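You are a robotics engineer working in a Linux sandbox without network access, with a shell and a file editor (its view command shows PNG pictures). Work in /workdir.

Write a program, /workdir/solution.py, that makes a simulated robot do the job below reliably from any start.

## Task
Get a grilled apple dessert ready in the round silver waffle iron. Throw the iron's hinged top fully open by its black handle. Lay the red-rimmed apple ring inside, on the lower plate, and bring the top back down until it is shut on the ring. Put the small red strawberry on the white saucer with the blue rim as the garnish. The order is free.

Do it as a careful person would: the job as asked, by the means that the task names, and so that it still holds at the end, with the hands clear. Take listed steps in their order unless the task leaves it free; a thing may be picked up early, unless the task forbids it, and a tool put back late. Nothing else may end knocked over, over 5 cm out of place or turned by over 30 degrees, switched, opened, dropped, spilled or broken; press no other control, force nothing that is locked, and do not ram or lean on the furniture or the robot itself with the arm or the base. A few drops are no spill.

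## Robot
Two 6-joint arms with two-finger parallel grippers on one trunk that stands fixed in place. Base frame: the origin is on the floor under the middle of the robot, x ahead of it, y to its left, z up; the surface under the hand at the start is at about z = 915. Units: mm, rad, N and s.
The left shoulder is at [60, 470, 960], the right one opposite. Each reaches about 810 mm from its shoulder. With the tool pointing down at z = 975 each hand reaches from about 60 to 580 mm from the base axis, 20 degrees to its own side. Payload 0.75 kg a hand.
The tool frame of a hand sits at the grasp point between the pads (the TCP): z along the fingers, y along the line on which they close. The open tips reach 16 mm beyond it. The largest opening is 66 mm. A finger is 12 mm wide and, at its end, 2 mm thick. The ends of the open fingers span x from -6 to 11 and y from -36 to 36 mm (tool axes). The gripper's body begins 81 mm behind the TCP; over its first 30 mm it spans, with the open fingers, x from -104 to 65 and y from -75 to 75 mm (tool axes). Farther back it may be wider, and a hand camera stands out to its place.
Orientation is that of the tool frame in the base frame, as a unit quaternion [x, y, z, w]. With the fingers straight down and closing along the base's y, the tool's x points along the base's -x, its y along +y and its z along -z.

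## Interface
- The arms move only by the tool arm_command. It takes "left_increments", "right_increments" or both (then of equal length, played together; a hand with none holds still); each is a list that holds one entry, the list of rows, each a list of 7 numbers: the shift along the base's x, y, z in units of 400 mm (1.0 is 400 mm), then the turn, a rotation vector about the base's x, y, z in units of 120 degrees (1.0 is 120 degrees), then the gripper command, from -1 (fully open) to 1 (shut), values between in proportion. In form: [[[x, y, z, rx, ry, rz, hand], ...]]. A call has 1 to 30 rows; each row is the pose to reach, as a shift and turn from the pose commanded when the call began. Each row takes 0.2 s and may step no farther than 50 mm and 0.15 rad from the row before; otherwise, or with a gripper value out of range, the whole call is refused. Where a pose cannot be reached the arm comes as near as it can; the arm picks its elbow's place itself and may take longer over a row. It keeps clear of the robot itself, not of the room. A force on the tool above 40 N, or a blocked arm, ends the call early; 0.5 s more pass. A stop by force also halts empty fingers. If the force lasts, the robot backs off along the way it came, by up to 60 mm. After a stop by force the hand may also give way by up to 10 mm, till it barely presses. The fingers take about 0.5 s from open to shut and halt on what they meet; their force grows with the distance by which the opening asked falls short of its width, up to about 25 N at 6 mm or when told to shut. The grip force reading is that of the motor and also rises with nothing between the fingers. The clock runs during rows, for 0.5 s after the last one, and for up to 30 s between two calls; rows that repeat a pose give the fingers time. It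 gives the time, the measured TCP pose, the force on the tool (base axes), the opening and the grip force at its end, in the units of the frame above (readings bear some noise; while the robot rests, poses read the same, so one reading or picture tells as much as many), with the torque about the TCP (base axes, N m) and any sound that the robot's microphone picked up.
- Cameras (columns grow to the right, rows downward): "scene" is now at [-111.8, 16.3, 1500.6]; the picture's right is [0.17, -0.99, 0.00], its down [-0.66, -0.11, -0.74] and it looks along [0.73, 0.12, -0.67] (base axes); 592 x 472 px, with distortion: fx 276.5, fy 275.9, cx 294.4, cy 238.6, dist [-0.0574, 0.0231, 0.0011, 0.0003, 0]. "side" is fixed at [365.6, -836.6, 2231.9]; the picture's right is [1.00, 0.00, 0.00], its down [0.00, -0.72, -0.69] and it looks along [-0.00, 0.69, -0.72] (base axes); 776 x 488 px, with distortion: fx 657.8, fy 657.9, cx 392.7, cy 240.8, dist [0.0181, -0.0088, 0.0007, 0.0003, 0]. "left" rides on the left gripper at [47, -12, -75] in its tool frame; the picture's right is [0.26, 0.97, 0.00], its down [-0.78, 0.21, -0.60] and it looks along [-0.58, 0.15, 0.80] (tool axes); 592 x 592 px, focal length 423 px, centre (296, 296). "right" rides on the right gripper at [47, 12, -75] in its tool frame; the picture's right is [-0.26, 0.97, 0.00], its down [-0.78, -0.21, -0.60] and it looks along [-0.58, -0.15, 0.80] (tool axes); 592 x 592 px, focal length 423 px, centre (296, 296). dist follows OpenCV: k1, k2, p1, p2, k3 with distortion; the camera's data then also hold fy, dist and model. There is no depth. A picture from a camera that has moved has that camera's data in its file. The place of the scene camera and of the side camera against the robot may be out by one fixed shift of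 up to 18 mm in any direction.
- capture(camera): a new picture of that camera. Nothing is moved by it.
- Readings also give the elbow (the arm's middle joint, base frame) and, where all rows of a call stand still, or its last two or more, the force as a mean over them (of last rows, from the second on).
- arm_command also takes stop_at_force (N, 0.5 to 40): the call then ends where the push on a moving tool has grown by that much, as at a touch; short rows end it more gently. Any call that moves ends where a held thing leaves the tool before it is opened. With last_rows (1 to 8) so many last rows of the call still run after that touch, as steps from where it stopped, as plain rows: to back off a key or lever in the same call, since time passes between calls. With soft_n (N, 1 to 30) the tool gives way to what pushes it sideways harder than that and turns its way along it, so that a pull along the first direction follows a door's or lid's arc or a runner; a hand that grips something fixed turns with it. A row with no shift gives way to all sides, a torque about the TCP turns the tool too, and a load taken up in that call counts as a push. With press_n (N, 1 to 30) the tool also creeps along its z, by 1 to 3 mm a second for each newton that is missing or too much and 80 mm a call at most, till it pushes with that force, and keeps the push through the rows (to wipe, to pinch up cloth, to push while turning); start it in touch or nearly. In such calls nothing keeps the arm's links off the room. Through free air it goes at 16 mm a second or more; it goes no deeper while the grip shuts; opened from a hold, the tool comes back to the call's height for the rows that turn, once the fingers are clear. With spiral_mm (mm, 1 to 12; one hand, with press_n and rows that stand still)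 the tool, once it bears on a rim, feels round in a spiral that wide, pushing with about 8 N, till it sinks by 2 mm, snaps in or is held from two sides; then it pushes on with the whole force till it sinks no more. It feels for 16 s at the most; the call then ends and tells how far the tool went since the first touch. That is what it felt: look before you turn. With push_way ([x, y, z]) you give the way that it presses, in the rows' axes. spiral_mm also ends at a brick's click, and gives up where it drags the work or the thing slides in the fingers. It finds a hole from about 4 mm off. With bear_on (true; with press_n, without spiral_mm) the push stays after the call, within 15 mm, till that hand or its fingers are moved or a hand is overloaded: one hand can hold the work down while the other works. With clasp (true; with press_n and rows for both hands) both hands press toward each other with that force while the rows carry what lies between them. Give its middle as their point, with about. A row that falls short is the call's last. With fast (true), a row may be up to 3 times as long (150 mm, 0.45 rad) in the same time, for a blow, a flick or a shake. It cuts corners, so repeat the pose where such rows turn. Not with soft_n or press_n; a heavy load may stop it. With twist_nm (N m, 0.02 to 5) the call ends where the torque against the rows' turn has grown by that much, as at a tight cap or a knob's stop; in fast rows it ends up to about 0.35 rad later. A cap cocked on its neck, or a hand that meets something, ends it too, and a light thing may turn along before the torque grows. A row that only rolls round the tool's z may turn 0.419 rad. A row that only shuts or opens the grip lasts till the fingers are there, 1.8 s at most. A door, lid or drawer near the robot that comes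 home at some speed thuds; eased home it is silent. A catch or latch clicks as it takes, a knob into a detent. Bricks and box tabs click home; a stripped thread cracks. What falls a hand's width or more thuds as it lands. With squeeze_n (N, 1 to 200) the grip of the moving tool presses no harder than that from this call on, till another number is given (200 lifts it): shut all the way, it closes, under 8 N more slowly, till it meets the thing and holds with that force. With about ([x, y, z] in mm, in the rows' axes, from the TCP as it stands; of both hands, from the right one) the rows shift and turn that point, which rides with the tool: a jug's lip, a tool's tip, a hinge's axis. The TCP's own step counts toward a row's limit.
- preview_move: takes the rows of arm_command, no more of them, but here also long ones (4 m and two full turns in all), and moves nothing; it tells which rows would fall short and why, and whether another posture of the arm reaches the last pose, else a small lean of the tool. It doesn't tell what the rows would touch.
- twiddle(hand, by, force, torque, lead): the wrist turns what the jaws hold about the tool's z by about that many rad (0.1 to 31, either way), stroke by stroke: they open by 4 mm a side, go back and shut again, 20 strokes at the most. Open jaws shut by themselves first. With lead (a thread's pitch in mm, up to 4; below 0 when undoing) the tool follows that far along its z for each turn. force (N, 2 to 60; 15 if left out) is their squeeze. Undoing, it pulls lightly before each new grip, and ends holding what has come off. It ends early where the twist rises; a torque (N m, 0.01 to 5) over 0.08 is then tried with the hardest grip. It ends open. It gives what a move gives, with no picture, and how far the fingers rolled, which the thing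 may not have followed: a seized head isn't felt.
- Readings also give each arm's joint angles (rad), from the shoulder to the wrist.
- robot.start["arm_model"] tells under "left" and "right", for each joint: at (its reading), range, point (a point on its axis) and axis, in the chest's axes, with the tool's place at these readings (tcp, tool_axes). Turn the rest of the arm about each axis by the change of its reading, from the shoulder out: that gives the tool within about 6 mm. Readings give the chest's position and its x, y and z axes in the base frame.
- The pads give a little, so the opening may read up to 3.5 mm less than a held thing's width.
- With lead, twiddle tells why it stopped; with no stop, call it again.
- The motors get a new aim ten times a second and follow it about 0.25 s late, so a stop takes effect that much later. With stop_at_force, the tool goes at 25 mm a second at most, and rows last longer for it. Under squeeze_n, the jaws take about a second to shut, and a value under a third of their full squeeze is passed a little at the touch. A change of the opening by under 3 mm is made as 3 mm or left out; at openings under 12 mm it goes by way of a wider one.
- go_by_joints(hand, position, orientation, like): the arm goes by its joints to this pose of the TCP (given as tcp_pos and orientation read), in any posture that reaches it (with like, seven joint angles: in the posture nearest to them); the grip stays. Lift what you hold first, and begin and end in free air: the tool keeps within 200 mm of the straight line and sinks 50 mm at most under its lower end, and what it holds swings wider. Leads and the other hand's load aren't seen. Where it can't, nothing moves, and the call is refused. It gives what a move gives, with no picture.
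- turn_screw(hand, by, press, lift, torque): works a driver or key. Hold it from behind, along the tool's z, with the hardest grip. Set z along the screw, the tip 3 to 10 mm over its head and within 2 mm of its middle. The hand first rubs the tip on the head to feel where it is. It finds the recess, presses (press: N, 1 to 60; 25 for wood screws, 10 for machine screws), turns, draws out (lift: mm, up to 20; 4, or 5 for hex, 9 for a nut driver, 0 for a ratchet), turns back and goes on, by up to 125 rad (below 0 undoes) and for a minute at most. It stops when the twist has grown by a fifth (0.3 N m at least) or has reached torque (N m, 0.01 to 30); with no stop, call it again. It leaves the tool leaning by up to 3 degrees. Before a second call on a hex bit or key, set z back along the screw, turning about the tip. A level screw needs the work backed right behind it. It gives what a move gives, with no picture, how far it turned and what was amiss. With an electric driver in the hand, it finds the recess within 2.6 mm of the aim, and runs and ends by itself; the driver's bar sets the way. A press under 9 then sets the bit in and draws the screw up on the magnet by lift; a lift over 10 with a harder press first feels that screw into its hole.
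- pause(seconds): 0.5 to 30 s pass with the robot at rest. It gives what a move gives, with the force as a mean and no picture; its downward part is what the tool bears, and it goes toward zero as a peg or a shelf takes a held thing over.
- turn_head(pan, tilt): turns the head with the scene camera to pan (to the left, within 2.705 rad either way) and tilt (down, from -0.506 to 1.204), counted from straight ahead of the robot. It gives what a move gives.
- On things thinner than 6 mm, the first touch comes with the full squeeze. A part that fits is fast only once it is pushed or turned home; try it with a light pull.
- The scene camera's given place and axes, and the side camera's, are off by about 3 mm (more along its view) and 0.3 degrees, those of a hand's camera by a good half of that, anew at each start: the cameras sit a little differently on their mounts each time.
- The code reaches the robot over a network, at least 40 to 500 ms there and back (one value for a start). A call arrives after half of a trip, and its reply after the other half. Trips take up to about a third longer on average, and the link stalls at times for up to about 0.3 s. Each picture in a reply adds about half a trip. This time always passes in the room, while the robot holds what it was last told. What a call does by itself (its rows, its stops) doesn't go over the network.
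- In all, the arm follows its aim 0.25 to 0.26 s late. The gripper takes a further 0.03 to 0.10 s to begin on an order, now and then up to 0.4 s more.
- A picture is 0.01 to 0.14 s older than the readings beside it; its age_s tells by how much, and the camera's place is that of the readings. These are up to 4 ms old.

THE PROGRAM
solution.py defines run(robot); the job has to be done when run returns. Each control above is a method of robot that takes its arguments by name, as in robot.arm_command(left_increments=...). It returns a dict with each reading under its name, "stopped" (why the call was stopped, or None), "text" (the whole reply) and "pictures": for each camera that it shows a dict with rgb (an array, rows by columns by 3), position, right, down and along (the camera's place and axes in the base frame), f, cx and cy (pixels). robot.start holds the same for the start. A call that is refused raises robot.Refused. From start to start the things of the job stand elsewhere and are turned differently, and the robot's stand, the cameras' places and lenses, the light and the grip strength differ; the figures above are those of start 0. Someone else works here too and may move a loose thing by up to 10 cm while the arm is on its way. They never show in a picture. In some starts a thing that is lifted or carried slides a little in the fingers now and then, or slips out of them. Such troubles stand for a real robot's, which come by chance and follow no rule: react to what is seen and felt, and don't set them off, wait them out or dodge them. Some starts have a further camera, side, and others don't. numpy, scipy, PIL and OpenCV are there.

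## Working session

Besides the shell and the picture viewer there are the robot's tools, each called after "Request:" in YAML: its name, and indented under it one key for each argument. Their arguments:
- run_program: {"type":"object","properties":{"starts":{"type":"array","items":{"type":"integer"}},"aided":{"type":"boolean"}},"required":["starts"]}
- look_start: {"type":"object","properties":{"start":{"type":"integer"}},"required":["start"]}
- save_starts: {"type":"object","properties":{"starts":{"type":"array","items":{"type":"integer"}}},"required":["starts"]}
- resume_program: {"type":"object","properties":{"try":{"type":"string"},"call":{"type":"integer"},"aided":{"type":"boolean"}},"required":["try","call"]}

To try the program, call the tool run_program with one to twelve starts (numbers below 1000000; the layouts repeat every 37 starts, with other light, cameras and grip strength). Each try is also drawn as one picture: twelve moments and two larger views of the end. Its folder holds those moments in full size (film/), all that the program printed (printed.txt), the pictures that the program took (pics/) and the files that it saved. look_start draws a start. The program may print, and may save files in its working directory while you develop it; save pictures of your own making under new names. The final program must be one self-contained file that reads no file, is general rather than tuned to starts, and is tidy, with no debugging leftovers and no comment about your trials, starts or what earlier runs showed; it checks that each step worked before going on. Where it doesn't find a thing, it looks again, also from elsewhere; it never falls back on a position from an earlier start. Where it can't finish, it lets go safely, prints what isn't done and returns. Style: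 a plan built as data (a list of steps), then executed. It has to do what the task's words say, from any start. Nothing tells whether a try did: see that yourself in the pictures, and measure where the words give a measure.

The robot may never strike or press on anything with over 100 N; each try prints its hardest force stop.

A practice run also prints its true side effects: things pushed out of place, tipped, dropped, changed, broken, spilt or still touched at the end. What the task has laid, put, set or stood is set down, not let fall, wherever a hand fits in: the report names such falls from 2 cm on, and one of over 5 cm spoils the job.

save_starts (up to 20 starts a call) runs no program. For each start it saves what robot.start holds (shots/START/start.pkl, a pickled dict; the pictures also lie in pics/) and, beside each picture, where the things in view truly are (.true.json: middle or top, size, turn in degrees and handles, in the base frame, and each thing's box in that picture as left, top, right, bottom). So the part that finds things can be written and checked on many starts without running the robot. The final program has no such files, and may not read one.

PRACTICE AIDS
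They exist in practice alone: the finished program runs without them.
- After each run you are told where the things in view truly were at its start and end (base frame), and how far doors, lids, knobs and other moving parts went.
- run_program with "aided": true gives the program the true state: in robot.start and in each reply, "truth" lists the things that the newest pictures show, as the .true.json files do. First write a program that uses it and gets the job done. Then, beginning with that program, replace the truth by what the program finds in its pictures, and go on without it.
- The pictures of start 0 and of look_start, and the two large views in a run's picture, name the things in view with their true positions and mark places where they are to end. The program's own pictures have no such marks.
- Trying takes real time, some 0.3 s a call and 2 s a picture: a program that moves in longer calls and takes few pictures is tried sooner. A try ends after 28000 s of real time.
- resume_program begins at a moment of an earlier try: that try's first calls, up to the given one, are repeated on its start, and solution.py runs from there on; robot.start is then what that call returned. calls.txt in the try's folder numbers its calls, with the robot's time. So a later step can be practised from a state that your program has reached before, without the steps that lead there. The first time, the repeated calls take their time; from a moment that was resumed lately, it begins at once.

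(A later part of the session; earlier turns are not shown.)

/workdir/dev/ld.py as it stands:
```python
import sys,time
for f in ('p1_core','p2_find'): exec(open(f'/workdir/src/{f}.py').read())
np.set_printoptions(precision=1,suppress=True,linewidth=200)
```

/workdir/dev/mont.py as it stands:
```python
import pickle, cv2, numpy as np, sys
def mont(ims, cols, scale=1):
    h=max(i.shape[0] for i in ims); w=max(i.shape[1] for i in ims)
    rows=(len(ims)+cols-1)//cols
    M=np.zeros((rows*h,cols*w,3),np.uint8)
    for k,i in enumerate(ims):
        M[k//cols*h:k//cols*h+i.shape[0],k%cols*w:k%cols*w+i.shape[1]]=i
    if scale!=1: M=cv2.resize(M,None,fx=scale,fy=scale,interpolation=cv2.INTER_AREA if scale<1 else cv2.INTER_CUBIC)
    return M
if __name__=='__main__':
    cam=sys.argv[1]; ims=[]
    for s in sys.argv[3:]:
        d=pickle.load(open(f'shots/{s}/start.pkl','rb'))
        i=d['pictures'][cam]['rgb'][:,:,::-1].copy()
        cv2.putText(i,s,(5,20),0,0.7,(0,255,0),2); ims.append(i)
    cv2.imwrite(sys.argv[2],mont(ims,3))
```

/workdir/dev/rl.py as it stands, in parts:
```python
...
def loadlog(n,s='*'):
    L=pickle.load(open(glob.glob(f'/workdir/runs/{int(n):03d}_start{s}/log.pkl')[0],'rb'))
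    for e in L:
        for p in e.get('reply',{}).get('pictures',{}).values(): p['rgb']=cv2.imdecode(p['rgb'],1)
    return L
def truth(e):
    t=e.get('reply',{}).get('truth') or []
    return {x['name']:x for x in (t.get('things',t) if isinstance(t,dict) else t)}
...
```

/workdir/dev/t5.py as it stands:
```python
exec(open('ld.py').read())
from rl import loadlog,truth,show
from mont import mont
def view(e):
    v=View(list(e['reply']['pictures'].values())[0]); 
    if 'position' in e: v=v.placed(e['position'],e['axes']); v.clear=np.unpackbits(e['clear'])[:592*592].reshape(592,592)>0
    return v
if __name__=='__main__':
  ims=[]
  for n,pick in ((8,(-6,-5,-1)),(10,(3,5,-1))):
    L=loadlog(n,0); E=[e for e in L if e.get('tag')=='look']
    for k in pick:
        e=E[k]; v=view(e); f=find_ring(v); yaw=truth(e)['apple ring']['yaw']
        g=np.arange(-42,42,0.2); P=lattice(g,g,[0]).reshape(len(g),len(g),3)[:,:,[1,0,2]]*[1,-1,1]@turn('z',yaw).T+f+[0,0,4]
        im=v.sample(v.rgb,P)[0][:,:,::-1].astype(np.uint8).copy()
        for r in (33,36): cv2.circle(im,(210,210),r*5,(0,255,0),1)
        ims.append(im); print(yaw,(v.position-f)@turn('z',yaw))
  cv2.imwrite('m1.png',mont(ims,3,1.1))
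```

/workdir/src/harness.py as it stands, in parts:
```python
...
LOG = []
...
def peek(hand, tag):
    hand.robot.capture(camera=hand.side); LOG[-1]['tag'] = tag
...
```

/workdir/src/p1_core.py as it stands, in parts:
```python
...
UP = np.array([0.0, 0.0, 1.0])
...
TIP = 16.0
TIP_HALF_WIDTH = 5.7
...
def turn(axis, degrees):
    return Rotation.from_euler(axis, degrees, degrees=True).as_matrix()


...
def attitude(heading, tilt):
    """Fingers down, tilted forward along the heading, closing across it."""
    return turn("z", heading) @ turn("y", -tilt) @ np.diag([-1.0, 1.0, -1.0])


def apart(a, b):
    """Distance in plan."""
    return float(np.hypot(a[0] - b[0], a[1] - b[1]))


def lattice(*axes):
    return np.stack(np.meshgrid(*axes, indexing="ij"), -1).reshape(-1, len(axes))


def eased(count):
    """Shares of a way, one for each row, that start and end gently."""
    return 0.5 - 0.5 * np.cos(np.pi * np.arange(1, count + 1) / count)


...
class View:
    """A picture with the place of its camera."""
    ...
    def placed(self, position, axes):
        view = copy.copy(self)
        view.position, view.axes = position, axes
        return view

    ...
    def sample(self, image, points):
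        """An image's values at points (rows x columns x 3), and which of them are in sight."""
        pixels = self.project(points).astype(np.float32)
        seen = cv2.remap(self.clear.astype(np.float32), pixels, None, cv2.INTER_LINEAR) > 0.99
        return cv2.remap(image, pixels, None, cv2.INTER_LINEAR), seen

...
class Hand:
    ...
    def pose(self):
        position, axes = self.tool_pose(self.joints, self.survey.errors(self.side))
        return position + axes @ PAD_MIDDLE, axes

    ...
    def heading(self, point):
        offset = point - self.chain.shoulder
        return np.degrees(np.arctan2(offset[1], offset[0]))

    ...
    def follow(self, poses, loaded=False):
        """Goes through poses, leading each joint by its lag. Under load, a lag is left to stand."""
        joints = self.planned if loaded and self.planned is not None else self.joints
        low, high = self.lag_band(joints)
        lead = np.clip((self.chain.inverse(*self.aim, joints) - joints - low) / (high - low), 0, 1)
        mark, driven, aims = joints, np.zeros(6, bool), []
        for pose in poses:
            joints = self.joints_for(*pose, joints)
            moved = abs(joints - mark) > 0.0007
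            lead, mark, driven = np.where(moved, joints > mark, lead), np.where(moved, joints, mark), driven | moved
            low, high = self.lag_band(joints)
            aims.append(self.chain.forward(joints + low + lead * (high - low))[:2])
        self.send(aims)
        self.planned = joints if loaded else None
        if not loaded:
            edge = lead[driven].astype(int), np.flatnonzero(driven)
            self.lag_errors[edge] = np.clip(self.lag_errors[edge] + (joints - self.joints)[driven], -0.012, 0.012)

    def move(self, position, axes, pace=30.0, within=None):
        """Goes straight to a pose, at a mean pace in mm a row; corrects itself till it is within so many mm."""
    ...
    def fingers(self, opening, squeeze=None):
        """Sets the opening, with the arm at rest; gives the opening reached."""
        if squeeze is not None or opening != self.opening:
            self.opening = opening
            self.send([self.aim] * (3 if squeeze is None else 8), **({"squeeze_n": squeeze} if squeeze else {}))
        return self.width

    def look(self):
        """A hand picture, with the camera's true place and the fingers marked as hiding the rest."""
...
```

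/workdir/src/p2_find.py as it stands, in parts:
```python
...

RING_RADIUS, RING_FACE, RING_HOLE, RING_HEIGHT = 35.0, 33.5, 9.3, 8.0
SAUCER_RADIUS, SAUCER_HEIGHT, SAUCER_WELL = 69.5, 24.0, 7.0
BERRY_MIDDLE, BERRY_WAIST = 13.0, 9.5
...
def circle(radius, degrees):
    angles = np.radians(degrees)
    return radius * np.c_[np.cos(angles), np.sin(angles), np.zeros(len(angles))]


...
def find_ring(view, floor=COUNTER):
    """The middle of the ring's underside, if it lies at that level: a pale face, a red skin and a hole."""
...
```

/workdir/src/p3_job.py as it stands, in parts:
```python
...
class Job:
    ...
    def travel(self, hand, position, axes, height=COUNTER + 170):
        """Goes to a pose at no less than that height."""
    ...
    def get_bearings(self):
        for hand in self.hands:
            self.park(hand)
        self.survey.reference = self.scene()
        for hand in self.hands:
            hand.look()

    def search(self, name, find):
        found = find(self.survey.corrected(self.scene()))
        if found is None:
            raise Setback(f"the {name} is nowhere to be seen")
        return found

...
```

```bash
cd /workdir/dev; cat > t7.py <<'E'
exec(open('t5.py').read().split("if __name__")[0])
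L=loadlog(10,0)
E=[e for e in L if 'qa0' in e and e['side']=='left']
for j in (1,2,4):
    print('joint',j,' (rows, want, did, lead0, lead1, cmd change)')
    for e in E[2:62]:
        print(f"{e['rows']:2d} {1e3*(e['qd']-e['q0'])[j]:7.1f} {1e3*(e['q']-e['q0'])[j]:7.1f} | {1e3*(e['qa0']-e['q0'])[j]:6.1f} {1e3*(e['qa']-e['q'])[j]:6.1f}", end='\n' if E.index(e)%3==1 else '   ||  ') if False else None
for k,e in enumerate(E[2:64]):
    print(f"{e['rows']:2d}",' || '.join(f"{1e3*(e['qd']-e['q0'])[j]:6.1f} e{1e3*(e['q']-e['qd'])[j]:5.1f} L{1e3*(e['qa']-e['q'])[j]:6.1f}" for j in (0,1,2,4)))
E
python3 t7.py
```

```text
joint 1  (rows, want, did, lead0, lead1, cmd change)
joint 2  (rows, want, did, lead0, lead1, cmd change)
joint 4  (rows, want, did, lead0, lead1, cmd change)
 2    1.7 e  3.9 L   1.1 ||    0.2 e  1.3 L   8.8 ||   43.1 e  2.1 L  -1.6 ||  -48.7 e  2.6 L   1.3
 4    5.3 e  4.1 L  -3.0 ||   83.2 e -1.3 L  11.1 ||  136.5 e  1.0 L  -2.6 || -229.7 e  0.2 L   1.0
 6   -6.3 e  8.5 L  -3.2 ||   15.5 e -3.2 L  14.6 ||  176.6 e  3.2 L  -5.7 || -191.1 e -2.2 L   3.2
 2   -8.5 e -0.7 L  -2.5 ||    3.2 e  2.4 L  12.2 ||   -3.2 e  2.7 L -22.0 ||    2.2 e -3.4 L   2.8
 2    0.7 e -0.9 L  -2.2 ||   -2.3 e -5.7 L -24.8 ||   -2.7 e -1.3 L -20.7 ||    3.4 e -2.6 L   5.3
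 2    0.9 e -1.4 L  -0.8 ||    5.7 e -0.6 L  12.8 ||    1.3 e -1.4 L  -4.3 ||    2.6 e -0.7 L   6.1
 6    1.3 e -1.5 L   0.7 ||   25.2 e -1.0 L  13.8 ||   12.4 e  2.6 L  -6.9 ||  -34.9 e  0.5 L   2.8
 2    1.5 e  0.3 L   0.4 ||    1.0 e  0.8 L  12.9 ||   -2.6 e  2.2 L -23.0 ||   -0.5 e  0.3 L   2.5
 2   -0.3 e -0.1 L   0.5 ||   -0.9 e -1.1 L -23.8 ||   -2.2 e -4.0 L -18.9 ||   -0.3 e  0.3 L   2.4
 2    0.1 e -0.2 L   0.6 ||    1.1 e -3.5 L  16.4 ||    4.0 e  4.0 L -10.9 ||   -0.3 e -8.5 L  11.3
 4    0.1 e  1.8 L  -1.4 ||   21.5 e -1.1 L  17.4 ||  -27.5 e  5.3 L -24.3 ||   14.0 e  0.1 L   5.9
 3   -1.8 e  1.1 L  -3.6 ||    1.1 e  6.7 L  10.7 ||   -5.3 e -5.6 L -18.7 ||   -0.1 e  3.9 L   2.1
 2   -1.1 e -1.6 L  -2.0 ||   -6.7 e -0.9 L -23.3 ||    5.6 e -4.0 L  -6.9 ||   -3.9 e -1.2 L   4.0
 3    1.6 e  2.0 L  -1.6 ||    0.9 e -0.7 L  11.4 ||    4.0 e  1.5 L  -8.4 ||    1.2 e -3.0 L   8.9
 5   -2.9 e  1.7 L  -3.7 ||  -40.7 e  4.4 L -27.3 ||  -19.9 e -1.3 L -17.4 ||   59.7 e  3.9 L   5.0
 4   -8.8 e  3.5 L  -7.2 || -142.6 e -3.9 L -20.5 ||  166.2 e -8.4 L  -0.1 ||  -30.6 e  5.0 L  -1.0
 4    3.7 e -1.1 L  -0.5 ||  142.2 e  0.5 L  11.0 || -156.6 e  1.7 L -19.1 ||   21.7 e -2.5 L   7.5
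 6    1.1 e -0.6 L   0.1 ||   14.1 e  1.7 L   9.3 ||   46.5 e  0.8 L  -0.9 ||  -60.3 e  2.3 L  -3.3
 8   -0.1 e  0.9 L  -1.7 ||  -97.3 e  2.6 L -24.8 ||  -19.7 e -1.3 L -17.8 ||  111.7 e -1.4 L   9.0
 5   -1.0 e -3.8 L  -3.4 ||  -22.5 e  0.9 L   8.6 || -304.9 e  3.0 L -20.9 ||  327.5 e -1.0 L  10.0
 4    2.4 e  1.5 L  -1.4 ||   76.2 e -7.4 L  15.7 ||  133.8 e  4.1 L  -5.0 || -215.3 e -1.6 L  -1.7
 7    0.2 e -0.4 L  -1.6 ||  -11.4 e -3.6 L -21.4 ||  213.3 e -3.1 L  -1.9 || -195.1 e -1.9 L   0.2
 2    0.4 e -0.4 L  -1.2 ||    3.6 e  3.7 L  12.4 ||    3.1 e  4.3 L  -6.2 ||    1.9 e  3.2 L   6.8
 2    0.4 e -0.8 L  -0.6 ||   -3.7 e -1.1 L -20.3 ||   -4.3 e  3.1 L -24.0 ||   -3.2 e -3.1 L   3.3
 2    0.8 e -0.3 L  -1.1 ||    1.1 e  2.5 L   9.9 ||   -3.1 e -3.6 L -20.4 ||    3.0 e -0.7 L   7.5
 5    0.3 e -0.5 L  -0.6 ||   22.7 e -0.2 L  10.0 ||   15.1 e -4.2 L  -2.0 ||  -35.9 e  2.0 L   1.3
 2    0.5 e -0.5 L  -0.6 ||    0.2 e -0.2 L  10.2 ||    4.2 e  1.7 L  -3.7 ||   -2.0 e -1.6 L   2.9
 5    0.4 e -0.2 L  -0.9 ||   18.3 e  1.4 L   8.5 ||  -24.6 e -2.6 L -17.8 ||    6.4 e  2.8 L   4.8
 5   -0.6 e  0.2 L  -1.9 ||  -45.2 e  6.5 L -27.1 ||  -12.8 e -3.4 L -14.4 ||   56.7 e  2.1 L   2.7
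 4   -7.5 e  3.7 L  -7.1 || -145.9 e -0.4 L -23.8 ||  163.9 e -4.0 L   0.4 ||  -23.2 e -0.2 L   3.1
 4    3.6 e -7.0 L   5.9 ||  139.8 e -7.1 L  15.6 || -156.5 e  9.7 L -24.1 ||   21.3 e -7.7 L  10.4
 6    7.0 e  2.1 L   3.8 ||   22.4 e  3.5 L  12.2 ||   38.4 e  3.5 L  -3.1 ||  -55.8 e  1.8 L   1.3
 2   -2.1 e -3.5 L  -3.6 ||   -3.5 e -3.3 L -23.1 ||   -3.5 e -3.6 L -20.5 ||   -1.8 e -5.3 L   6.6
 3    3.5 e  2.3 L   1.5 ||    3.3 e -1.0 L  13.2 ||    3.6 e  5.0 L  -8.2 ||    5.3 e -3.1 L  13.4
 2   -2.2 e  0.0 L  -3.6 ||    1.0 e  4.4 L   8.8 ||   -5.0 e -2.4 L -18.1 ||    3.1 e  7.1 L   6.3
 8    3.5 e  2.2 L  -0.7 || -102.0 e  1.1 L -23.2 ||  -17.1 e  2.2 L -20.2 ||  110.0 e -3.6 L   9.9
 5   -2.4 e -4.3 L   0.6 ||   -9.9 e -4.0 L  12.9 || -321.8 e  2.4 L -22.6 ||  332.0 e -1.4 L  11.2
 4    2.3 e  2.7 L  -3.4 ||   81.3 e -1.2 L  13.8 ||  137.1 e -0.4 L  -7.8 || -218.9 e  3.2 L   3.4
 6   -5.5 e  5.3 L  -4.7 ||   54.9 e  2.1 L  11.7 ||  127.9 e -1.9 L  -5.9 || -183.6 e  0.3 L   3.1
 2   -5.3 e  0.8 L  -5.5 ||   -2.1 e  0.1 L -25.3 ||    1.9 e -0.7 L  -5.1 ||   -0.3 e  1.0 L   2.1
 6   -0.8 e -1.8 L  -3.7 ||   24.5 e  1.9 L   9.7 ||   11.6 e -4.1 L  -1.0 ||  -36.4 e  6.3 L  -3.2
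 5    1.7 e -2.3 L  -1.1 ||   16.1 e -4.7 L  14.4 ||  -19.6 e  2.8 L -25.4 ||   -0.7 e -8.7 L   5.4
 2    2.3 e -1.5 L   0.4 ||    4.7 e  4.8 L   9.6 ||   -2.8 e -6.3 L -19.1 ||    8.7 e  3.4 L   7.8
 2    1.5 e  0.1 L   0.4 ||   -4.8 e -0.6 L -25.3 ||    6.3 e -0.5 L  -0.5 ||   -3.4 e  1.1 L  -4.3
 5   -0.9 e  1.3 L  -5.0 ||  -33.3 e -0.3 L -24.7 ||  -28.8 e  2.6 L -21.7 ||   68.9 e  1.2 L   6.7
 4   -8.7 e  0.6 L  -5.6 || -137.8 e -2.0 L -19.8 ||  163.3 e  3.0 L  -3.6 ||  -29.1 e -6.8 L   2.5
 4    6.8 e  3.0 L  -2.6 ||  140.0 e -2.2 L  11.9 || -169.0 e -0.9 L -20.9 ||   34.7 e -1.5 L   8.2
 7   -3.0 e -2.9 L  -2.7 ||   16.7 e  1.5 L  10.4 ||   49.1 e -2.2 L  -1.3 ||  -61.2 e  3.0 L  -0.5
 8    3.3 e -3.0 L   0.4 ||  -97.0 e  2.4 L -24.0 ||  -16.7 e -0.2 L -20.7 ||  113.4 e -0.9 L   9.1
 5    3.8 e -0.4 L   0.8 || -186.6 e -3.7 L -19.7 ||  -66.8 e  3.7 L -24.4 ||   77.5 e -2.0 L  10.4
 4   -1.2 e  2.7 L  -5.4 ||  133.2 e  1.0 L   9.4 ||   77.0 e -3.3 L   2.0 || -208.9 e  3.5 L  -4.7
 6   -3.6 e -4.1 L  -1.2 ||   93.1 e -1.5 L  10.7 ||   81.1 e  4.2 L  -2.2 || -173.7 e -2.5 L  -2.2
 2    4.1 e  0.4 L   0.4 ||    1.5 e  1.6 L   9.1 ||   -4.2 e -6.6 L -17.7 ||    2.5 e  7.9 L   2.5
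 2   -0.4 e  0.1 L   0.3 ||   -1.6 e  1.5 L -23.7 ||    6.6 e -0.0 L  -2.2 ||   -7.9 e -6.3 L   4.2
 2   -0.1 e  0.4 L  -0.1 ||   -1.5 e -0.2 L -23.5 ||    0.0 e  4.3 L  -6.5 ||    6.3 e -4.3 L   6.8
 5   -0.4 e  0.7 L  -0.8 ||   31.6 e -5.7 L  14.7 ||   -2.8 e  2.0 L -19.8 ||  -28.6 e  3.7 L   0.5
 2   -0.7 e -0.3 L  -1.0 ||    5.7 e  1.7 L  13.0 ||   -2.0 e  2.1 L -21.9 ||   -3.6 e -4.9 L   5.4
 2    0.3 e -2.9 L   2.0 ||   -1.7 e  1.9 L -25.7 ||   -2.1 e -1.8 L -20.1 ||    4.9 e -2.9 L   9.7
 2    3.0 e -1.4 L   1.7 ||   -1.9 e -4.6 L -21.1 ||    1.8 e  7.8 L -10.0 ||    2.8 e -1.6 L  11.3
 6    1.2 e  2.1 L  -0.3 ||   22.5 e  2.0 L  11.0 ||  -30.8 e  0.5 L -20.5 ||    6.8 e  6.2 L   5.1
 3   -2.1 e  0.4 L  -1.3 ||   -2.0 e  2.2 L -23.6 ||   -0.5 e -2.8 L -17.8 ||   -6.2 e  4.0 L   1.4
 5    0.3 e -0.3 L  -0.6 ||  -50.9 e -0.3 L -22.8 ||    2.1 e -1.3 L  -8.7 ||   57.7 e-10.2 L  15.2
```

```bash
cd /workdir/src; python3 - <<'E'
s=open('p1_core.py').read()
s=s.replace("""            self.lag_errors[edge] = np.clip(self.lag_errors[edge] + (joints - self.joints)[driven], -0.012, 0.012)""",
"""            self.lag_errors[edge] = np.clip(self.lag_errors[edge] + 0.35 * (joints - self.joints)[driven], -0.012, 0.012)""")
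open('p1_core.py','w').write(s)
s=open('p2_find.py').read()
s=s.replace("35.0, 33.5, 9.3, 8.0","35.0, 34.8, 9.3, 8.0").replace("69.5, 24.0, 7.0","69.5, 24.0, 9.0")
open('p2_find.py','w').write(s)
E
cat > x3.py <<'E'


def ring_pose(foot, heading, tilt, off, gap=1.7):
    R = attitude(heading, tilt)
    tips = foot - off * turn('z', heading)[:, 0] + (gap + TIP_HALF_WIDTH * np.sin(np.radians(tilt))) * UP
    return tips - TIP * R[:, 2], R

def experiment(robot):
    j = Job(robot); h = j.left
    j.get_bearings()
    foot = j.search("ring", find_ring); home = foot.copy()
    rng = np.random.default_rng(int(foot[0]))
    for k in range(30):
        try:
            hd = h.heading(foot) + rng.uniform(-40, 40); off = rng.uniform(18, 25); tilt = 12
            p, R = ring_pose(foot, hd, tilt, off)
            if k == 0: j.travel(h, p - 140 * R[:, 2], R); h.look()
            h.move(p - 60 * R[:, 2], R); foot = find_ring(h.look())
            if apart(foot, h.chain.shoulder) > apart(home, h.chain.shoulder) + 70:
                hd = h.heading(foot); h.fingers(0, 200)
                p, R = ring_pose(foot + 8 * UP, hd, 20, 22, 0)
                h.move(p + 8 * UP, R, pace=12, within=2); h.move(p - 2 * UP, R, pace=3); peek(h, 'press')
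                q, R = ring_pose(home + 8 * UP, hd, 20, 40, 0)
                h.follow([(p + (q - p) * s - 2 * UP, R) for s in eased(12)], loaded=True); peek(h, 'dragged')
                h.move(q + 20 * UP, R); h.fingers(66); h.move(q - 90 * R[:, 2], R); foot = find_ring(h.look()); print('drag', foot - home)
                continue
            p, R = ring_pose(foot, hd, tilt, off); u = turn('z', hd)[:, 0]
            h.move(p - 6 * u + 10 * UP, R, pace=12)
            h.move(p - 6 * u, R, pace=3)
            h.move(p, R, pace=2, within=1.2)
            v = h.look(); LOG[-1]['tag'] = 'at'
            w = h.fingers(0, 4.5); v = h.look(); LOG[-1]['tag'] = 'held'; LOG[-1]['w'] = w
            if w > 30:
                h.move(p - 8 * u + 12 * UP, R, pace=5); h.move(p - 16 * u, R, pace=4); w2 = h.width
                w3 = h.fingers(66)
                if w3 < 65:
                    print('stuck', w, w3, end=' ')
                    print('12N', h.fingers(0, 10), h.fingers(66), end=' ')
                    if h.width < 65: print('200', h.fingers(0, 200), h.fingers(66), end=' ')
                    if h.width < 65:
                        print('roll'); h.move(p - 16 * u, attitude(hd, -3), pace=4); h.move(p - 36 * u, attitude(hd, -3), pace=4); print(h.width)
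                if abs(w2 - w) > 1: print('slid', w, w2)
                foot = foot - 16 * u
            else:
                h.fingers(66); foot = foot + 20 * u
            h.move(h.pose[0] - 4 * u + 20 * UP, R, pace=8)
        except Setback as s:
            print(k, s); h.fingers(66); h.move(h.pose[0] + 30 * UP, h.pose[1])
E
cat p1_core.py p2_find.py p3_job.py x3.py harness.py > ../solution.py
```

```text
(no output)
```

Request:
run_program:
  starts: [0]
  aided: true

```text
start 0: the program ran to its end; ended at 605 s after 367 calls; force stops 0; side effects: none; picture: runs/011_start0/film.png
truly, at the start (base frame, mm): waffle iron lid middle [543.0, 510.0, 1001.0], turned to -0.0 degrees (shut 0.0, open 100.0); apple ring middle [453.0, 296.0, 919.0], turned -15.0 degrees; hulled strawberry middle [341.0, 114.0, 930.0], turned -30.0 degrees; china saucer middle [342.0, -52.0, 927.0], turned 136.0 degrees; waffle iron power button middle [421.0, 532.0, 940.0], slid to -0.0 (shut 0.0, open 3.0); waffle iron middle [553.0, 510.0, 957.0], turned -90.0 degrees; frother start button middle [606.0, -460.0, 946.0], slid to -0.0 (shut 0.0, open 3.0); frother jug middle [680.0, -485.0, 1005.0], turned -90.0 degrees; candle drawer middle [490.0, 425.0, 777.0], slid to 0.0 (shut 0.0, open 384.0); milk frother middle [666.0, -460.0, 929.0], turned -90.0 degrees; corn cup middle [587.0, -241.0, 953.0], turned -140.0 degrees; spice drawer middle [490.0, -325.0, 777.0], slid to 0.0 (shut 0.0, open 384.0)
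truly, at the end (base frame, mm): waffle iron lid middle [543.0, 510.0, 1001.0], turned to -0.0 degrees (shut 0.0, open 100.0); apple ring middle [471.0, 261.0, 919.0], turned -22.0 degrees; hulled strawberry middle [341.0, 114.0, 930.0], turned -30.0 degrees; china saucer middle [342.0, -52.0, 927.0], turned 136.0 degrees; candle drawer middle [490.0, 425.0, 777.0], slid to 0.0 (shut 0.0, open 384.0); waffle iron power button middle [421.0, 532.0, 940.0], slid to -0.0 (shut 0.0, open 3.0); waffle iron middle [553.0, 510.0, 957.0], turned -90.0 degrees; popper power button middle [654.0, -8.0, 984.0], slid to -0.0 (shut 0.0, open 3.0); waffle iron cord middle [794.0, 486.0, 963.0]; popcorn popper middle [697.0, -20.0, 1036.0], turned -90.0 degrees
truly, parts that move: waffle iron lid turns from 0 (shut) to 100 (open) degrees: -0 at the start, -0 to -0 on the way, -0 at the end; waffle iron power button slides from 0 (shut) to 3 (open) mm: -0 at the start, -0 to -0 on the way, -0 at the end; frother start button slides from 0 (shut) to 3 (open) mm: -0 at the start, -0 to -0 on the way, -0 at the end; candle drawer slides from 0 (shut) to 384 (open) mm: 0 at the start, 0 to 0 on the way, 0 at the end; spice drawer slides from 0 (shut) to 384 (open) mm: 0 at the start, 0 to 0 on the way, 0 at the end; popper power button slides from 0 (shut) to 3 (open) mm: -0 at the start, -0 to -0 on the way, -0 at the end; popper hood turns from 0 (shut) to 110 (open) degrees: -0 at the start, -0 to -0 on the way, -0 at the end
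drag [ 54.4 -48.4   0. ]
drag [ 25.1 -42.6   0. ]
drag [ 0.6 -9.3  0. ]
slid 60.8 59.3
16 the left arm was stopped: stopped in row 5 (left hand): the held thing left the tool; the commanded pose is now the measured one
drag [ 7.5 -7.1  0. ]
```

```bash
cd /workdir/dev; cat > t8.py <<'E'
exec(open('t5.py').read().split("if __name__")[0])
def fine(v,f):
    th=np.arange(0,360,2.); rs=np.arange(30,40,0.1)
    for it in range(2):
        P=f+[0,0,8]+np.stack([circle(r,th) for r in rs])
        c,seen=v.sample(v.rgb[...,1].copy(),P)
        g=-np.gradient(cv2.GaussianBlur(c,(0,0),sigmaX=0.7,sigmaY=3),axis=0)
        r=rs[g.argmax(0)]; ok=seen.all(0)&(abs(r-34.8)<3); a=np.radians(th[ok])
        A=np.column_stack([np.ones(len(a)),np.cos(a),np.sin(a),np.cos(16*a),np.sin(16*a)])
        c=np.linalg.lstsq(A,r[ok],rcond=None)[0]; f=f+[c[1],c[2],0]
    return f,np.degrees(np.arctan2(c[4],c[3]))/16
if __name__=='__main__':
  rows=[]
  for arg in sys.argv[1:]:
    L=loadlog(*arg.split(':'))
    A=[e for e in L if e.get('tag')=='at']; H=[e for e in L if e.get('tag')=='held']
    for a,h in zip(A,H):
        o=[]
        for e in (a,h):
            v=view(e); f=find_ring(v); T=truth(e).get('apple ring'); p,R=e['pose']; tip=p+16*R[:,2]
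            hd=np.degrees(np.arctan2(R[1,1],R[0,1]))-90
            if f is None: o+=[np.nan]*3; continue
            f,ph=fine(v,f); yaw=T['yaw']+((ph-T['yaw']+11.25)%22.5-11.25)
            d=(f-tip)@turn('z',hd)
            o+=[(yaw-hd+90)%180-90,d[0],d[1]]
        rows.append(o+[tip[2]-915,h['w']])
  for r in sorted(rows): print('rel %6.1f off %5.1f lat %4.1f -> rel %6.1f off %5.1f lat %4.1f  z %4.1f w %4.1f'%tuple(r))
E
python3 t8.py 11:0; python3 rl.py 11 0 | grep -B4 -A1 -E "press|dragged" | cut -c1-110 | head -60
```

```text
rel  -33.7 off  18.5 lat -0.2 -> rel    nan off   nan lat  nan  z  3.9 w  0.0
rel  -32.0 off  18.3 lat -0.4 -> rel  -28.6 off  20.1 lat -1.0  z  3.0 w 61.6
rel  -29.6 off  19.4 lat  0.2 -> rel  -24.1 off  22.1 lat -0.7  z  3.8 w 59.7
rel  -28.4 off  22.6 lat -0.7 -> rel    nan off   nan lat  nan  z  3.1 w  0.0
rel  -27.6 off  17.5 lat  0.0 -> rel  -27.9 off  17.2 lat -0.3  z  3.0 w 63.2
rel  -19.0 off  20.3 lat  0.6 -> rel  -18.8 off  20.4 lat  0.1  z  4.0 w 60.8
rel  -14.9 off  21.8 lat  0.6 -> rel  -15.3 off  22.0 lat  0.4  z  3.5 w 59.7
rel   -8.5 off  21.2 lat  0.5 -> rel    nan off   nan lat  nan  z  1.5 w  0.0
rel   -8.5 off  21.6 lat  0.0 -> rel   -9.2 off  21.7 lat  1.2  z  3.0 w 60.8
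rel   -6.1 off  23.3 lat -0.3 -> rel    nan off   nan lat  nan  z  3.6 w  0.0
rel   -5.4 off  20.5 lat  0.4 -> rel    nan off   nan lat  nan  z  2.7 w  0.0
rel   -2.8 off  25.2 lat  0.5 -> rel    nan off   nan lat  nan  z  3.4 w  0.8
rel    0.4 off  19.3 lat -0.1 -> rel    nan off   nan lat  nan  z  3.1 w  0.8
rel    0.5 off  19.9 lat  0.5 -> rel    nan off   nan lat  nan  z  4.3 w  0.0
rel    2.4 off  18.9 lat  0.3 -> rel    nan off   nan lat  nan  z  2.1 w  0.0
rel   11.2 off  23.4 lat  0.4 -> rel    nan off   nan lat  nan  z  2.4 w  0.0
rel   13.4 off  22.3 lat  0.8 -> rel   12.9 off  22.9 lat -0.7  z  3.3 w 59.3
rel   17.1 off  24.3 lat  1.0 -> rel    nan off   nan lat  nan  z  7.6 w  0.8
rel   17.4 off  19.8 lat -0.8 -> rel   16.6 off  20.7 lat -0.1  z  2.8 w 60.5
rel   19.0 off  20.5 lat -0.9 -> rel   19.4 off  21.1 lat  0.1  z  2.1 w 60.1
rel   32.8 off  21.4 lat  0.7 -> rel    nan off   nan lat  nan  z  1.0 w  0.8
rel   34.0 off  20.9 lat -0.8 -> rel    nan off   nan lat  nan  z  7.5 w  0.0
rel   34.4 off  20.5 lat  0.3 -> rel    nan off   nan lat  nan  z  1.6 w 27.3
rel   34.4 off  22.4 lat -0.3 -> rel    nan off   nan lat  nan  z  2.9 w  0.0
rel   36.6 off  19.3 lat  0.6 -> rel    nan off   nan lat  nan  z  3.1 w  0.0
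rel   43.2 off  20.5 lat  0.1 -> rel    nan off   nan lat  nan  z  2.2 w  0.0
56 l  [493. 256. 948.] err [ 0.5 -0.7  2.5] F [18. -8.  1.] w 0.0 
57 l  [493. 256. 948.] err [-0.3 -1.8 -1.2] F [-4.  1.  2.] w 0.0 
58 l  [493. 256. 948.] err [-1.2  0.2 -0.8] F [10. -5. -4.] w 0.0 
59 l  [493. 256. 938.] err [ 0.6 -0.   1.3] F [ 4. -3.  9.] w 0.0 
60 pic left press lid -0.0 I[553,510,957] R[517,240,919] B[341,114,930] S[342,-52,927]
61 l L [413. 319. 938.] err [ 2.2 -0.3  2.9] F [15. -8. -2.] w 0.0 
62 pic left dragged lid -0.0 I[553,510,957] R[507,246,919] B[341,114,930] S[342,-52,927]
63 l  [413. 319. 960.] err [-0.3  0.7  2. ] F [ -0.  -1. -11.] w 0.0 
--
90 pic left look True [-0.9 -0.3 -0.   0.1 -0.1  0. ] lid -0.0 I[553,510,957] R[501,232,919] B[341,114,930] S[
91 l w 0.0 18.5 
92 l  [477. 250. 948.] err [ 0.6 -0.5  1.7] F [ 17. -11.   1.] w 0.0 
93 l  [477. 250. 938.] err [ 0.  -0.3  1.8] F [ 4. -2.  8.] w 0.0 
94 pic left press lid -0.0 I[553,510,957] R[501,232,919] B[341,114,930] S[342,-52,927]
95 l L [413. 320. 938.] err [-0.7 -0.2  3.2] F [16. -8.  1.] w 0.0 
96 pic left dragged lid -0.0 I[553,510,957] R[478,252,919] B[341,114,930] S[342,-52,927]
97 l  [413. 320. 960.] err [0.2 0.4 2.3] F [  0.   1. -11.] w 0.0 
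--
122 pic left look True [ 0.3 -0.2 -0.5  0.1  0.  -0. ] lid -0.0 I[553,510,957] R[508,232,919] B[341,114,930] S
123 l w 0.0 19.4 
124 l  [485. 250. 948.] err [ 0.1 -0.   0.6] F [ 17. -10.   0.] w 0.0 
125 l  [485. 250. 938.] err [0.7 0.6 1.7] F [ 4. -2.  9.] w 0.0 
126 pic left press lid -0.0 I[553,510,957] R[509,232,919] B[341,114,930] S[342,-52,927]
127 l L [413. 320. 938.] err [0.7 0.6 3.1] F [15. -7. -0.] w 0.0 
128 pic left dragged lid -0.0 I[553,510,957] R[453,286,919] B[341,114,930] S[342,-52,927]
129 l  [413. 320. 960.] err [0.3 0.  3.3] F [ -0.   1. -10.] w 0.0 
--
324 l  [508. 278. 948.] err [-0.4 -1.5  2. ] F [18. -7. -0.] w 0.0 
325 l  [508. 278. 948.] err [ 0.2 -1.3  2.1] F [-17.   6.  -3.] w 0.0 
326 l  [508. 278. 948.] err [-0.5 -0.6  0.5] F [ 2. -2.  7.] w 0.0 
327 l  [508. 278. 938.] err [ 1.  -1.3  2. ] F [ 2. -2.  9.] w 0.0 
328 pic left press lid -0.0 I[553,510,957] R[534,263,919] B[341,114,930] S[342,-52,927]
329 l L [412. 317. 938.] err [-0.8 -0.4  1.9] F [16. -7.  1.] w 0.0 
330 pic left dragged lid -0.0 I[553,510,957] R[461,288,919] B[341,114,930] S[342,-52,927]
331 l  [412. 317. 960.] err [1.3 0.6 2. ] F [ -0.  -1. -10.] w 0.0 
```

```bash
cd /workdir/dev; cat > t9.py <<'E'
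exec(open('t8.py').read().split("if __name__")[0])
L=loadlog(11,0); acc=0; wt=0; g=np.arange(-42,42,0.1)
G=lattice(g,g,[0]).reshape(len(g),len(g),3)[:,:,[1,0,2]]*[1,-1,1]
n=0
for e in [e for e in L if e.get('tag') in('at','look')]:
    v=view(e); f=find_ring(v); T=truth(e).get('apple ring')
    if f is None or v.position[2]>1120: continue
    f,ph=fine(v,f); yaw=T['yaw']+((ph-T['yaw']+11.25)%22.5-11.25)
    im,seen=v.sample(v.rgb,G@turn('z',yaw).T+f+[0,0,8]); acc=acc+im*seen[...,None]; wt=wt+seen[...,None]; n+=1
    last=im
im=acc/np.maximum(wt,1); print(n)
sh=im.mean(2); hp=np.clip(128+25*(sh-cv2.GaussianBlur(sh,(0,0),30)),0,255)
cv2.imwrite('m1.png',mont([im[:,:,::-1].astype(np.uint8),np.dstack([hp]*3).astype(np.uint8)],2,0.8))
E
python3 t9.py; python3 rl.py 11 0 | grep -B12 -A3 "held thing" | cut -c1-130
```

```text
196 l w 65.9 0.0 
197 l  [410. 330. 955.] err [0.9 0.7 1.3] F [ -0.   1. -12.] w 65.9 
198 l  [402. 321. 992.] err [ 0.4 -0.7  2.2] F [ -0.   1. -10.] w 65.9 
199 pic left look True [-0.4 -0.8 -0.6  0.1 -0.2  0. ] lid -0.0 I[553,510,957] R[438,315,919] B[341,114,930] S[342,-52,927]
200 l  [410. 321. 944.] err [-1.  -1.1 -0.4] F [ 1. -1.  7.] w 65.9 
201 l  [410. 321. 934.] err [ 0.2  0.4 -0.2] F [ 2. -2.  7.] w 65.9 
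202 l  [416. 320. 934.] err [-1.1  0.3 -0.2] F [-15.   6.  -4.] w 65.9 
203 l  [416. 320. 934.] err [-0.3  0.2 -0.2] F [-14.   6.  -3.] w 65.9 
204 pic left at True [ 1.7 -0.1 -0.1  0.   0.1  0. ] lid -0.0 I[553,510,957] R[438,315,919] B[341,114,930] S[342,-52,927]
205 l w 61.6 2.8 
206 pic left held True [ 0.3 -0.2  0.1  0.1 -0.   0. ] lid -0.0 I[553,510,957] R[440,314,919] B[341,114,930] S[342,-52,927]
207 l  [408. 321. 946.] err [-0.6 -1.  -0.9] F [15. -6. -1.] w 58.1 
208 l  [400. 321. 934.] err [-0.3 -0.3 -0.2] F [ 2. -0.  2.] w 44.9 stopped in row 5 (left hand): the held thing left the tool; th
209 l w 65.9 0.0 
210 l  [399. 321. 963.] err [ 4.1 -1.9  3.9] F [  1.   0. -10.] w 65.9 
211 l  [408. 337. 992.] err [ 2.  -1.1  4.9] F [ 2. -1. -8.] w 65.9 Traceback (most recent call last):
  File "/workdir/dev/t9.py", line 1, in <module>
    exec(open('t8.py').read().split("if __name__")[0])
    ~~~~^^^^^^^^^^^^^^^^^^^^^^^^^^^^^^^^^^^^^^^^^^^^^^
  File "<string>", line 1
    exec(open('t5.py').read().split("
                                    ^
SyntaxError: unterminated string literal (detected at line 1)
```

View /workdir/dev/m1.png

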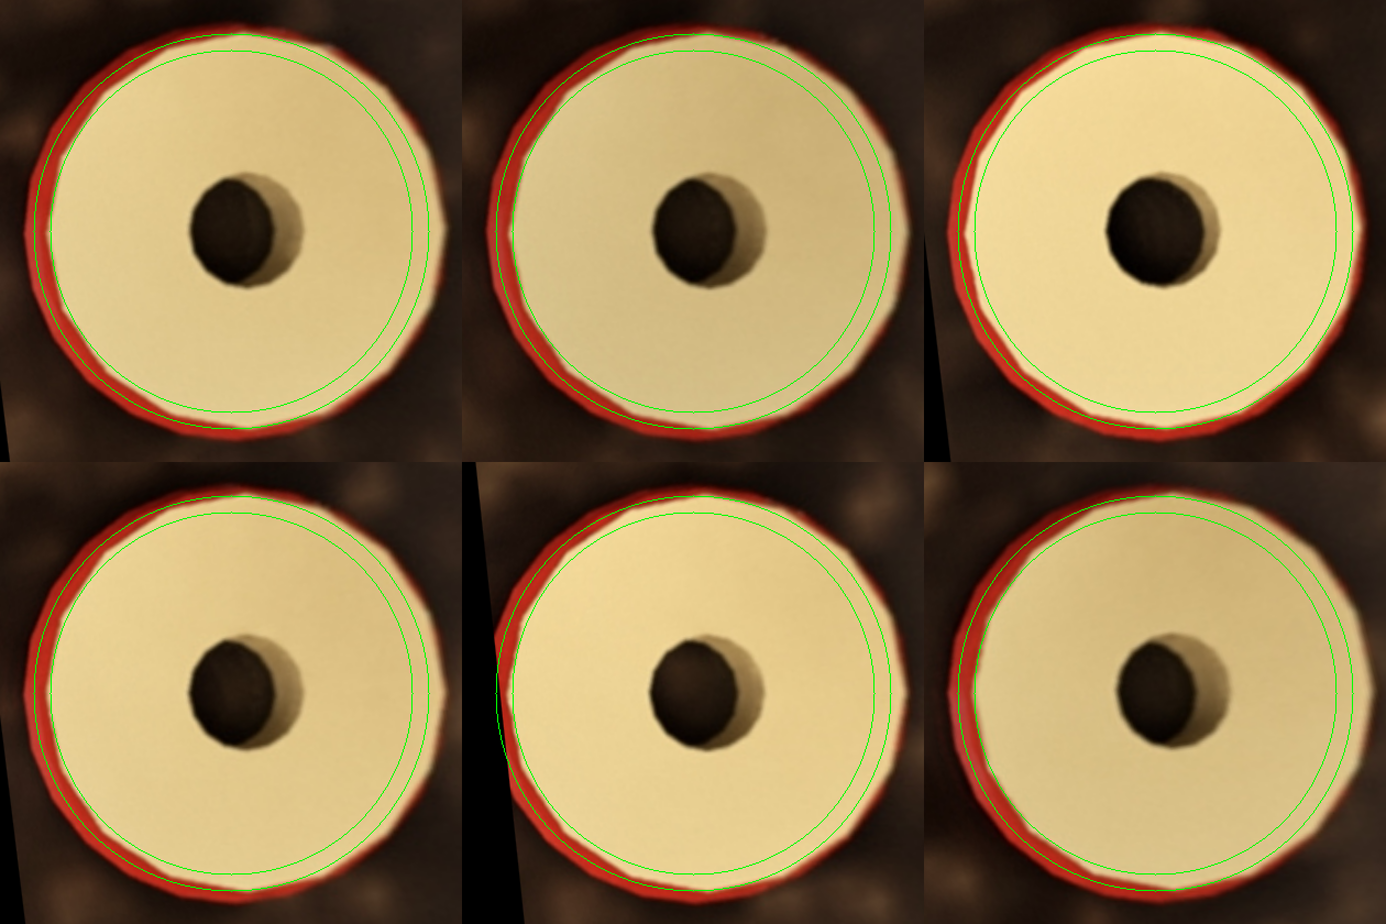

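```bash
cd /workdir/dev; cat > lib.py <<'E'
exec(open('/workdir/dev/ld.py').read())
from rl import loadlog,truth,show,listing
from mont import mont
def view(e):
    v=View(list(e['reply']['pictures'].values())[0]); 
    if 'position' in e: v=v.placed(e['position'],e['axes']); v.clear=np.unpackbits(e['clear'])[:592*592].reshape(592,592)>0
    return v
def fine(v,f):
    th=np.arange(0,360,2.); rs=np.arange(30,40,0.1)
    for it in range(2):
        P=f+[0,0,8]+np.stack([circle(r,th) for r in rs])
        c,seen=v.sample(v.rgb[...,1].copy(),P)
        g=-np.gradient(cv2.GaussianBlur(c,(0,0),sigmaX=0.7,sigmaY=3),axis=0)
        r=rs[g.argmax(0)]; ok=seen.all(0)&(abs(r-34.8)<3); a=np.radians(th[ok])
        A=np.column_stack([np.ones(len(a)),np.cos(a),np.sin(a),np.cos(16*a),np.sin(16*a)])
        c=np.linalg.lstsq(A,r[ok],rcond=None)[0]; f=f+[c[1],c[2],0]
    return f,np.degrees(np.arctan2(c[4],c[3]))/16
E
sed -i '1s/.*/exec(open("lib.py").read())/' t9.py; python3 t9.py
```

```text
60
```

View /workdir/dev/m1.png

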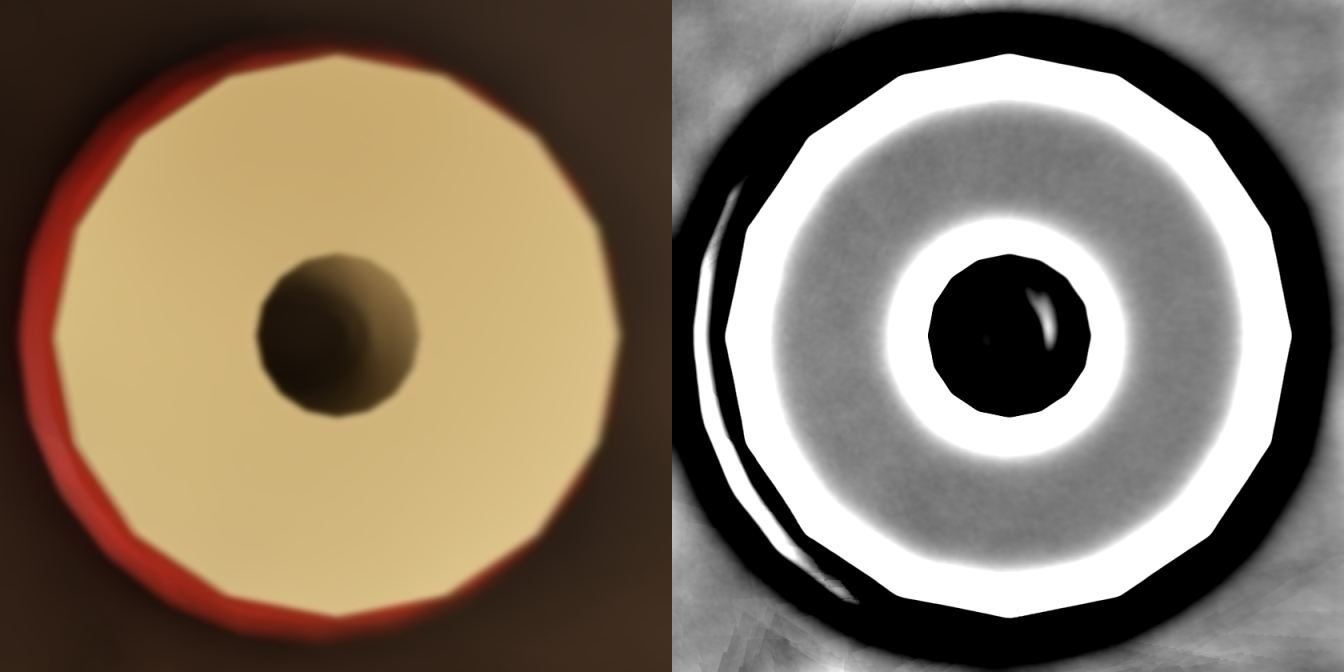

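```bash
cd /workdir/dev; cat > t10.py <<'E'
exec(open("lib.py").read())
L=loadlog(11,0); th=np.arange(0,360,1.); rs=np.arange(33,46,0.1); S=[]
for e in [e for e in L if e.get('tag') in('at','look')]:
    v=view(e); f=find_ring(v); T=truth(e).get('apple ring')
    if f is None or v.position[2]>1120: continue
    f,ph=fine(v,f); yaw=T['yaw']+((ph-T['yaw']+11.25)%22.5-11.25)
    c,seen=v.sample((v.rgb[...,0]).copy(),f+[0,0,2]+np.stack([circle(r,th+yaw) for r in rs]))
    red,_=v.sample((v.rgb[...,0]-1.3*v.rgb[...,1]).copy(),f+[0,0,2]+np.stack([circle(r,th+yaw) for r in rs]))
    g=-np.gradient(cv2.GaussianBlur(red,(0,0),sigmaX=0.7,sigmaY=3),axis=0)
    r=rs[g.argmax(0)]; ok=seen.all(0)&(red.max(0)>50)
    from scipy.ndimage import gaussian_filter1d as gf
    d=r-gf(r*ok,10,mode='wrap')/(gf(ok*1.,10,mode='wrap')+1e-6)
    S.append(np.where(ok&(gf(ok*1.,6,mode='wrap')>0.95),d,np.nan))
    if len(S)%10==0: print(ok.sum(),r[ok][::12])
S=np.array(S); m=np.nanmean(S,0); ok=np.isfinite(m)&(np.isfinite(S).sum(0)>10); print(ok.sum())
for k in range(8,50):
    z=(m[ok]*np.exp(1j*k*np.radians(th[ok]))).mean()*2; print(k,round(abs(z),3),round(np.degrees(np.angle(z))/k,1),end=' | ')
E
python3 t10.py 2>/dev/null
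```

```text
181 [39.  37.7 37.4 37.6 37.3 36.9 36.8 36.7 36.8 36.8 36.4 36.8 37.2 37.1 39.7 41. ]
102 [40.3 37.3 37.1 36.8 36.6 36.5 36.6 36.6 36.7]
107 [41.4 37.6 37.3 36.9 36.7 36.7 36.8 36.8 37. ]
104 [37.4 37.  36.8 36.8 36.5 36.4 36.5 36.9 40.4]
105 [40.  37.1 36.9 36.9 36.7 36.5 36.7 37.  37. ]
104 [40.  37.3 36.8 36.5 36.6 36.7 36.5 36.6 39.8]
214
8 0.005 -14.7 | 9 0.004 -1.1 | 10 0.006 7.7 | 11 0.006 16.0 | 12 0.009 -7.1 | 13 0.008 1.4 | 14 0.009 7.8 | 15 0.009 -10.2 | 16 0.008 -3.5 | 17 0.011 1.0 | 18 0.01 7.6 | 19 0.012 -8.3 | 20 0.003 -1.7 | 21 0.018 0.8 | 22 0.025 -0.8 | 23 0.096 7.7 | 24 0.087 0.0 | 25 0.01 6.0 | 26 0.028 -6.3 | 27 0.004 -1.3 | 28 0.011 0.9 | 29 0.003 4.1 | 30 0.003 -4.4 | 31 0.001 -1.3 | 32 0.004 -5.4 | 33 0.004 -0.0 | 34 0.004 1.8 | 35 0.003 -3.3 | 36 0.003 4.7 | 37 0.004 -2.1 | 38 0.004 1.4 | 39 0.005 2.1 | 40 0.005 -2.7 | 41 0.005 -2.4 | 42 0.003 1.0 | 43 0.008 2.4 | 44 0.005 -3.2 | 45 0.006 -0.8 | 46 0.011 0.0 | 47 0.021 3.7 | 48 0.004 -0.4 | 49 0.01 0.1 | 
```

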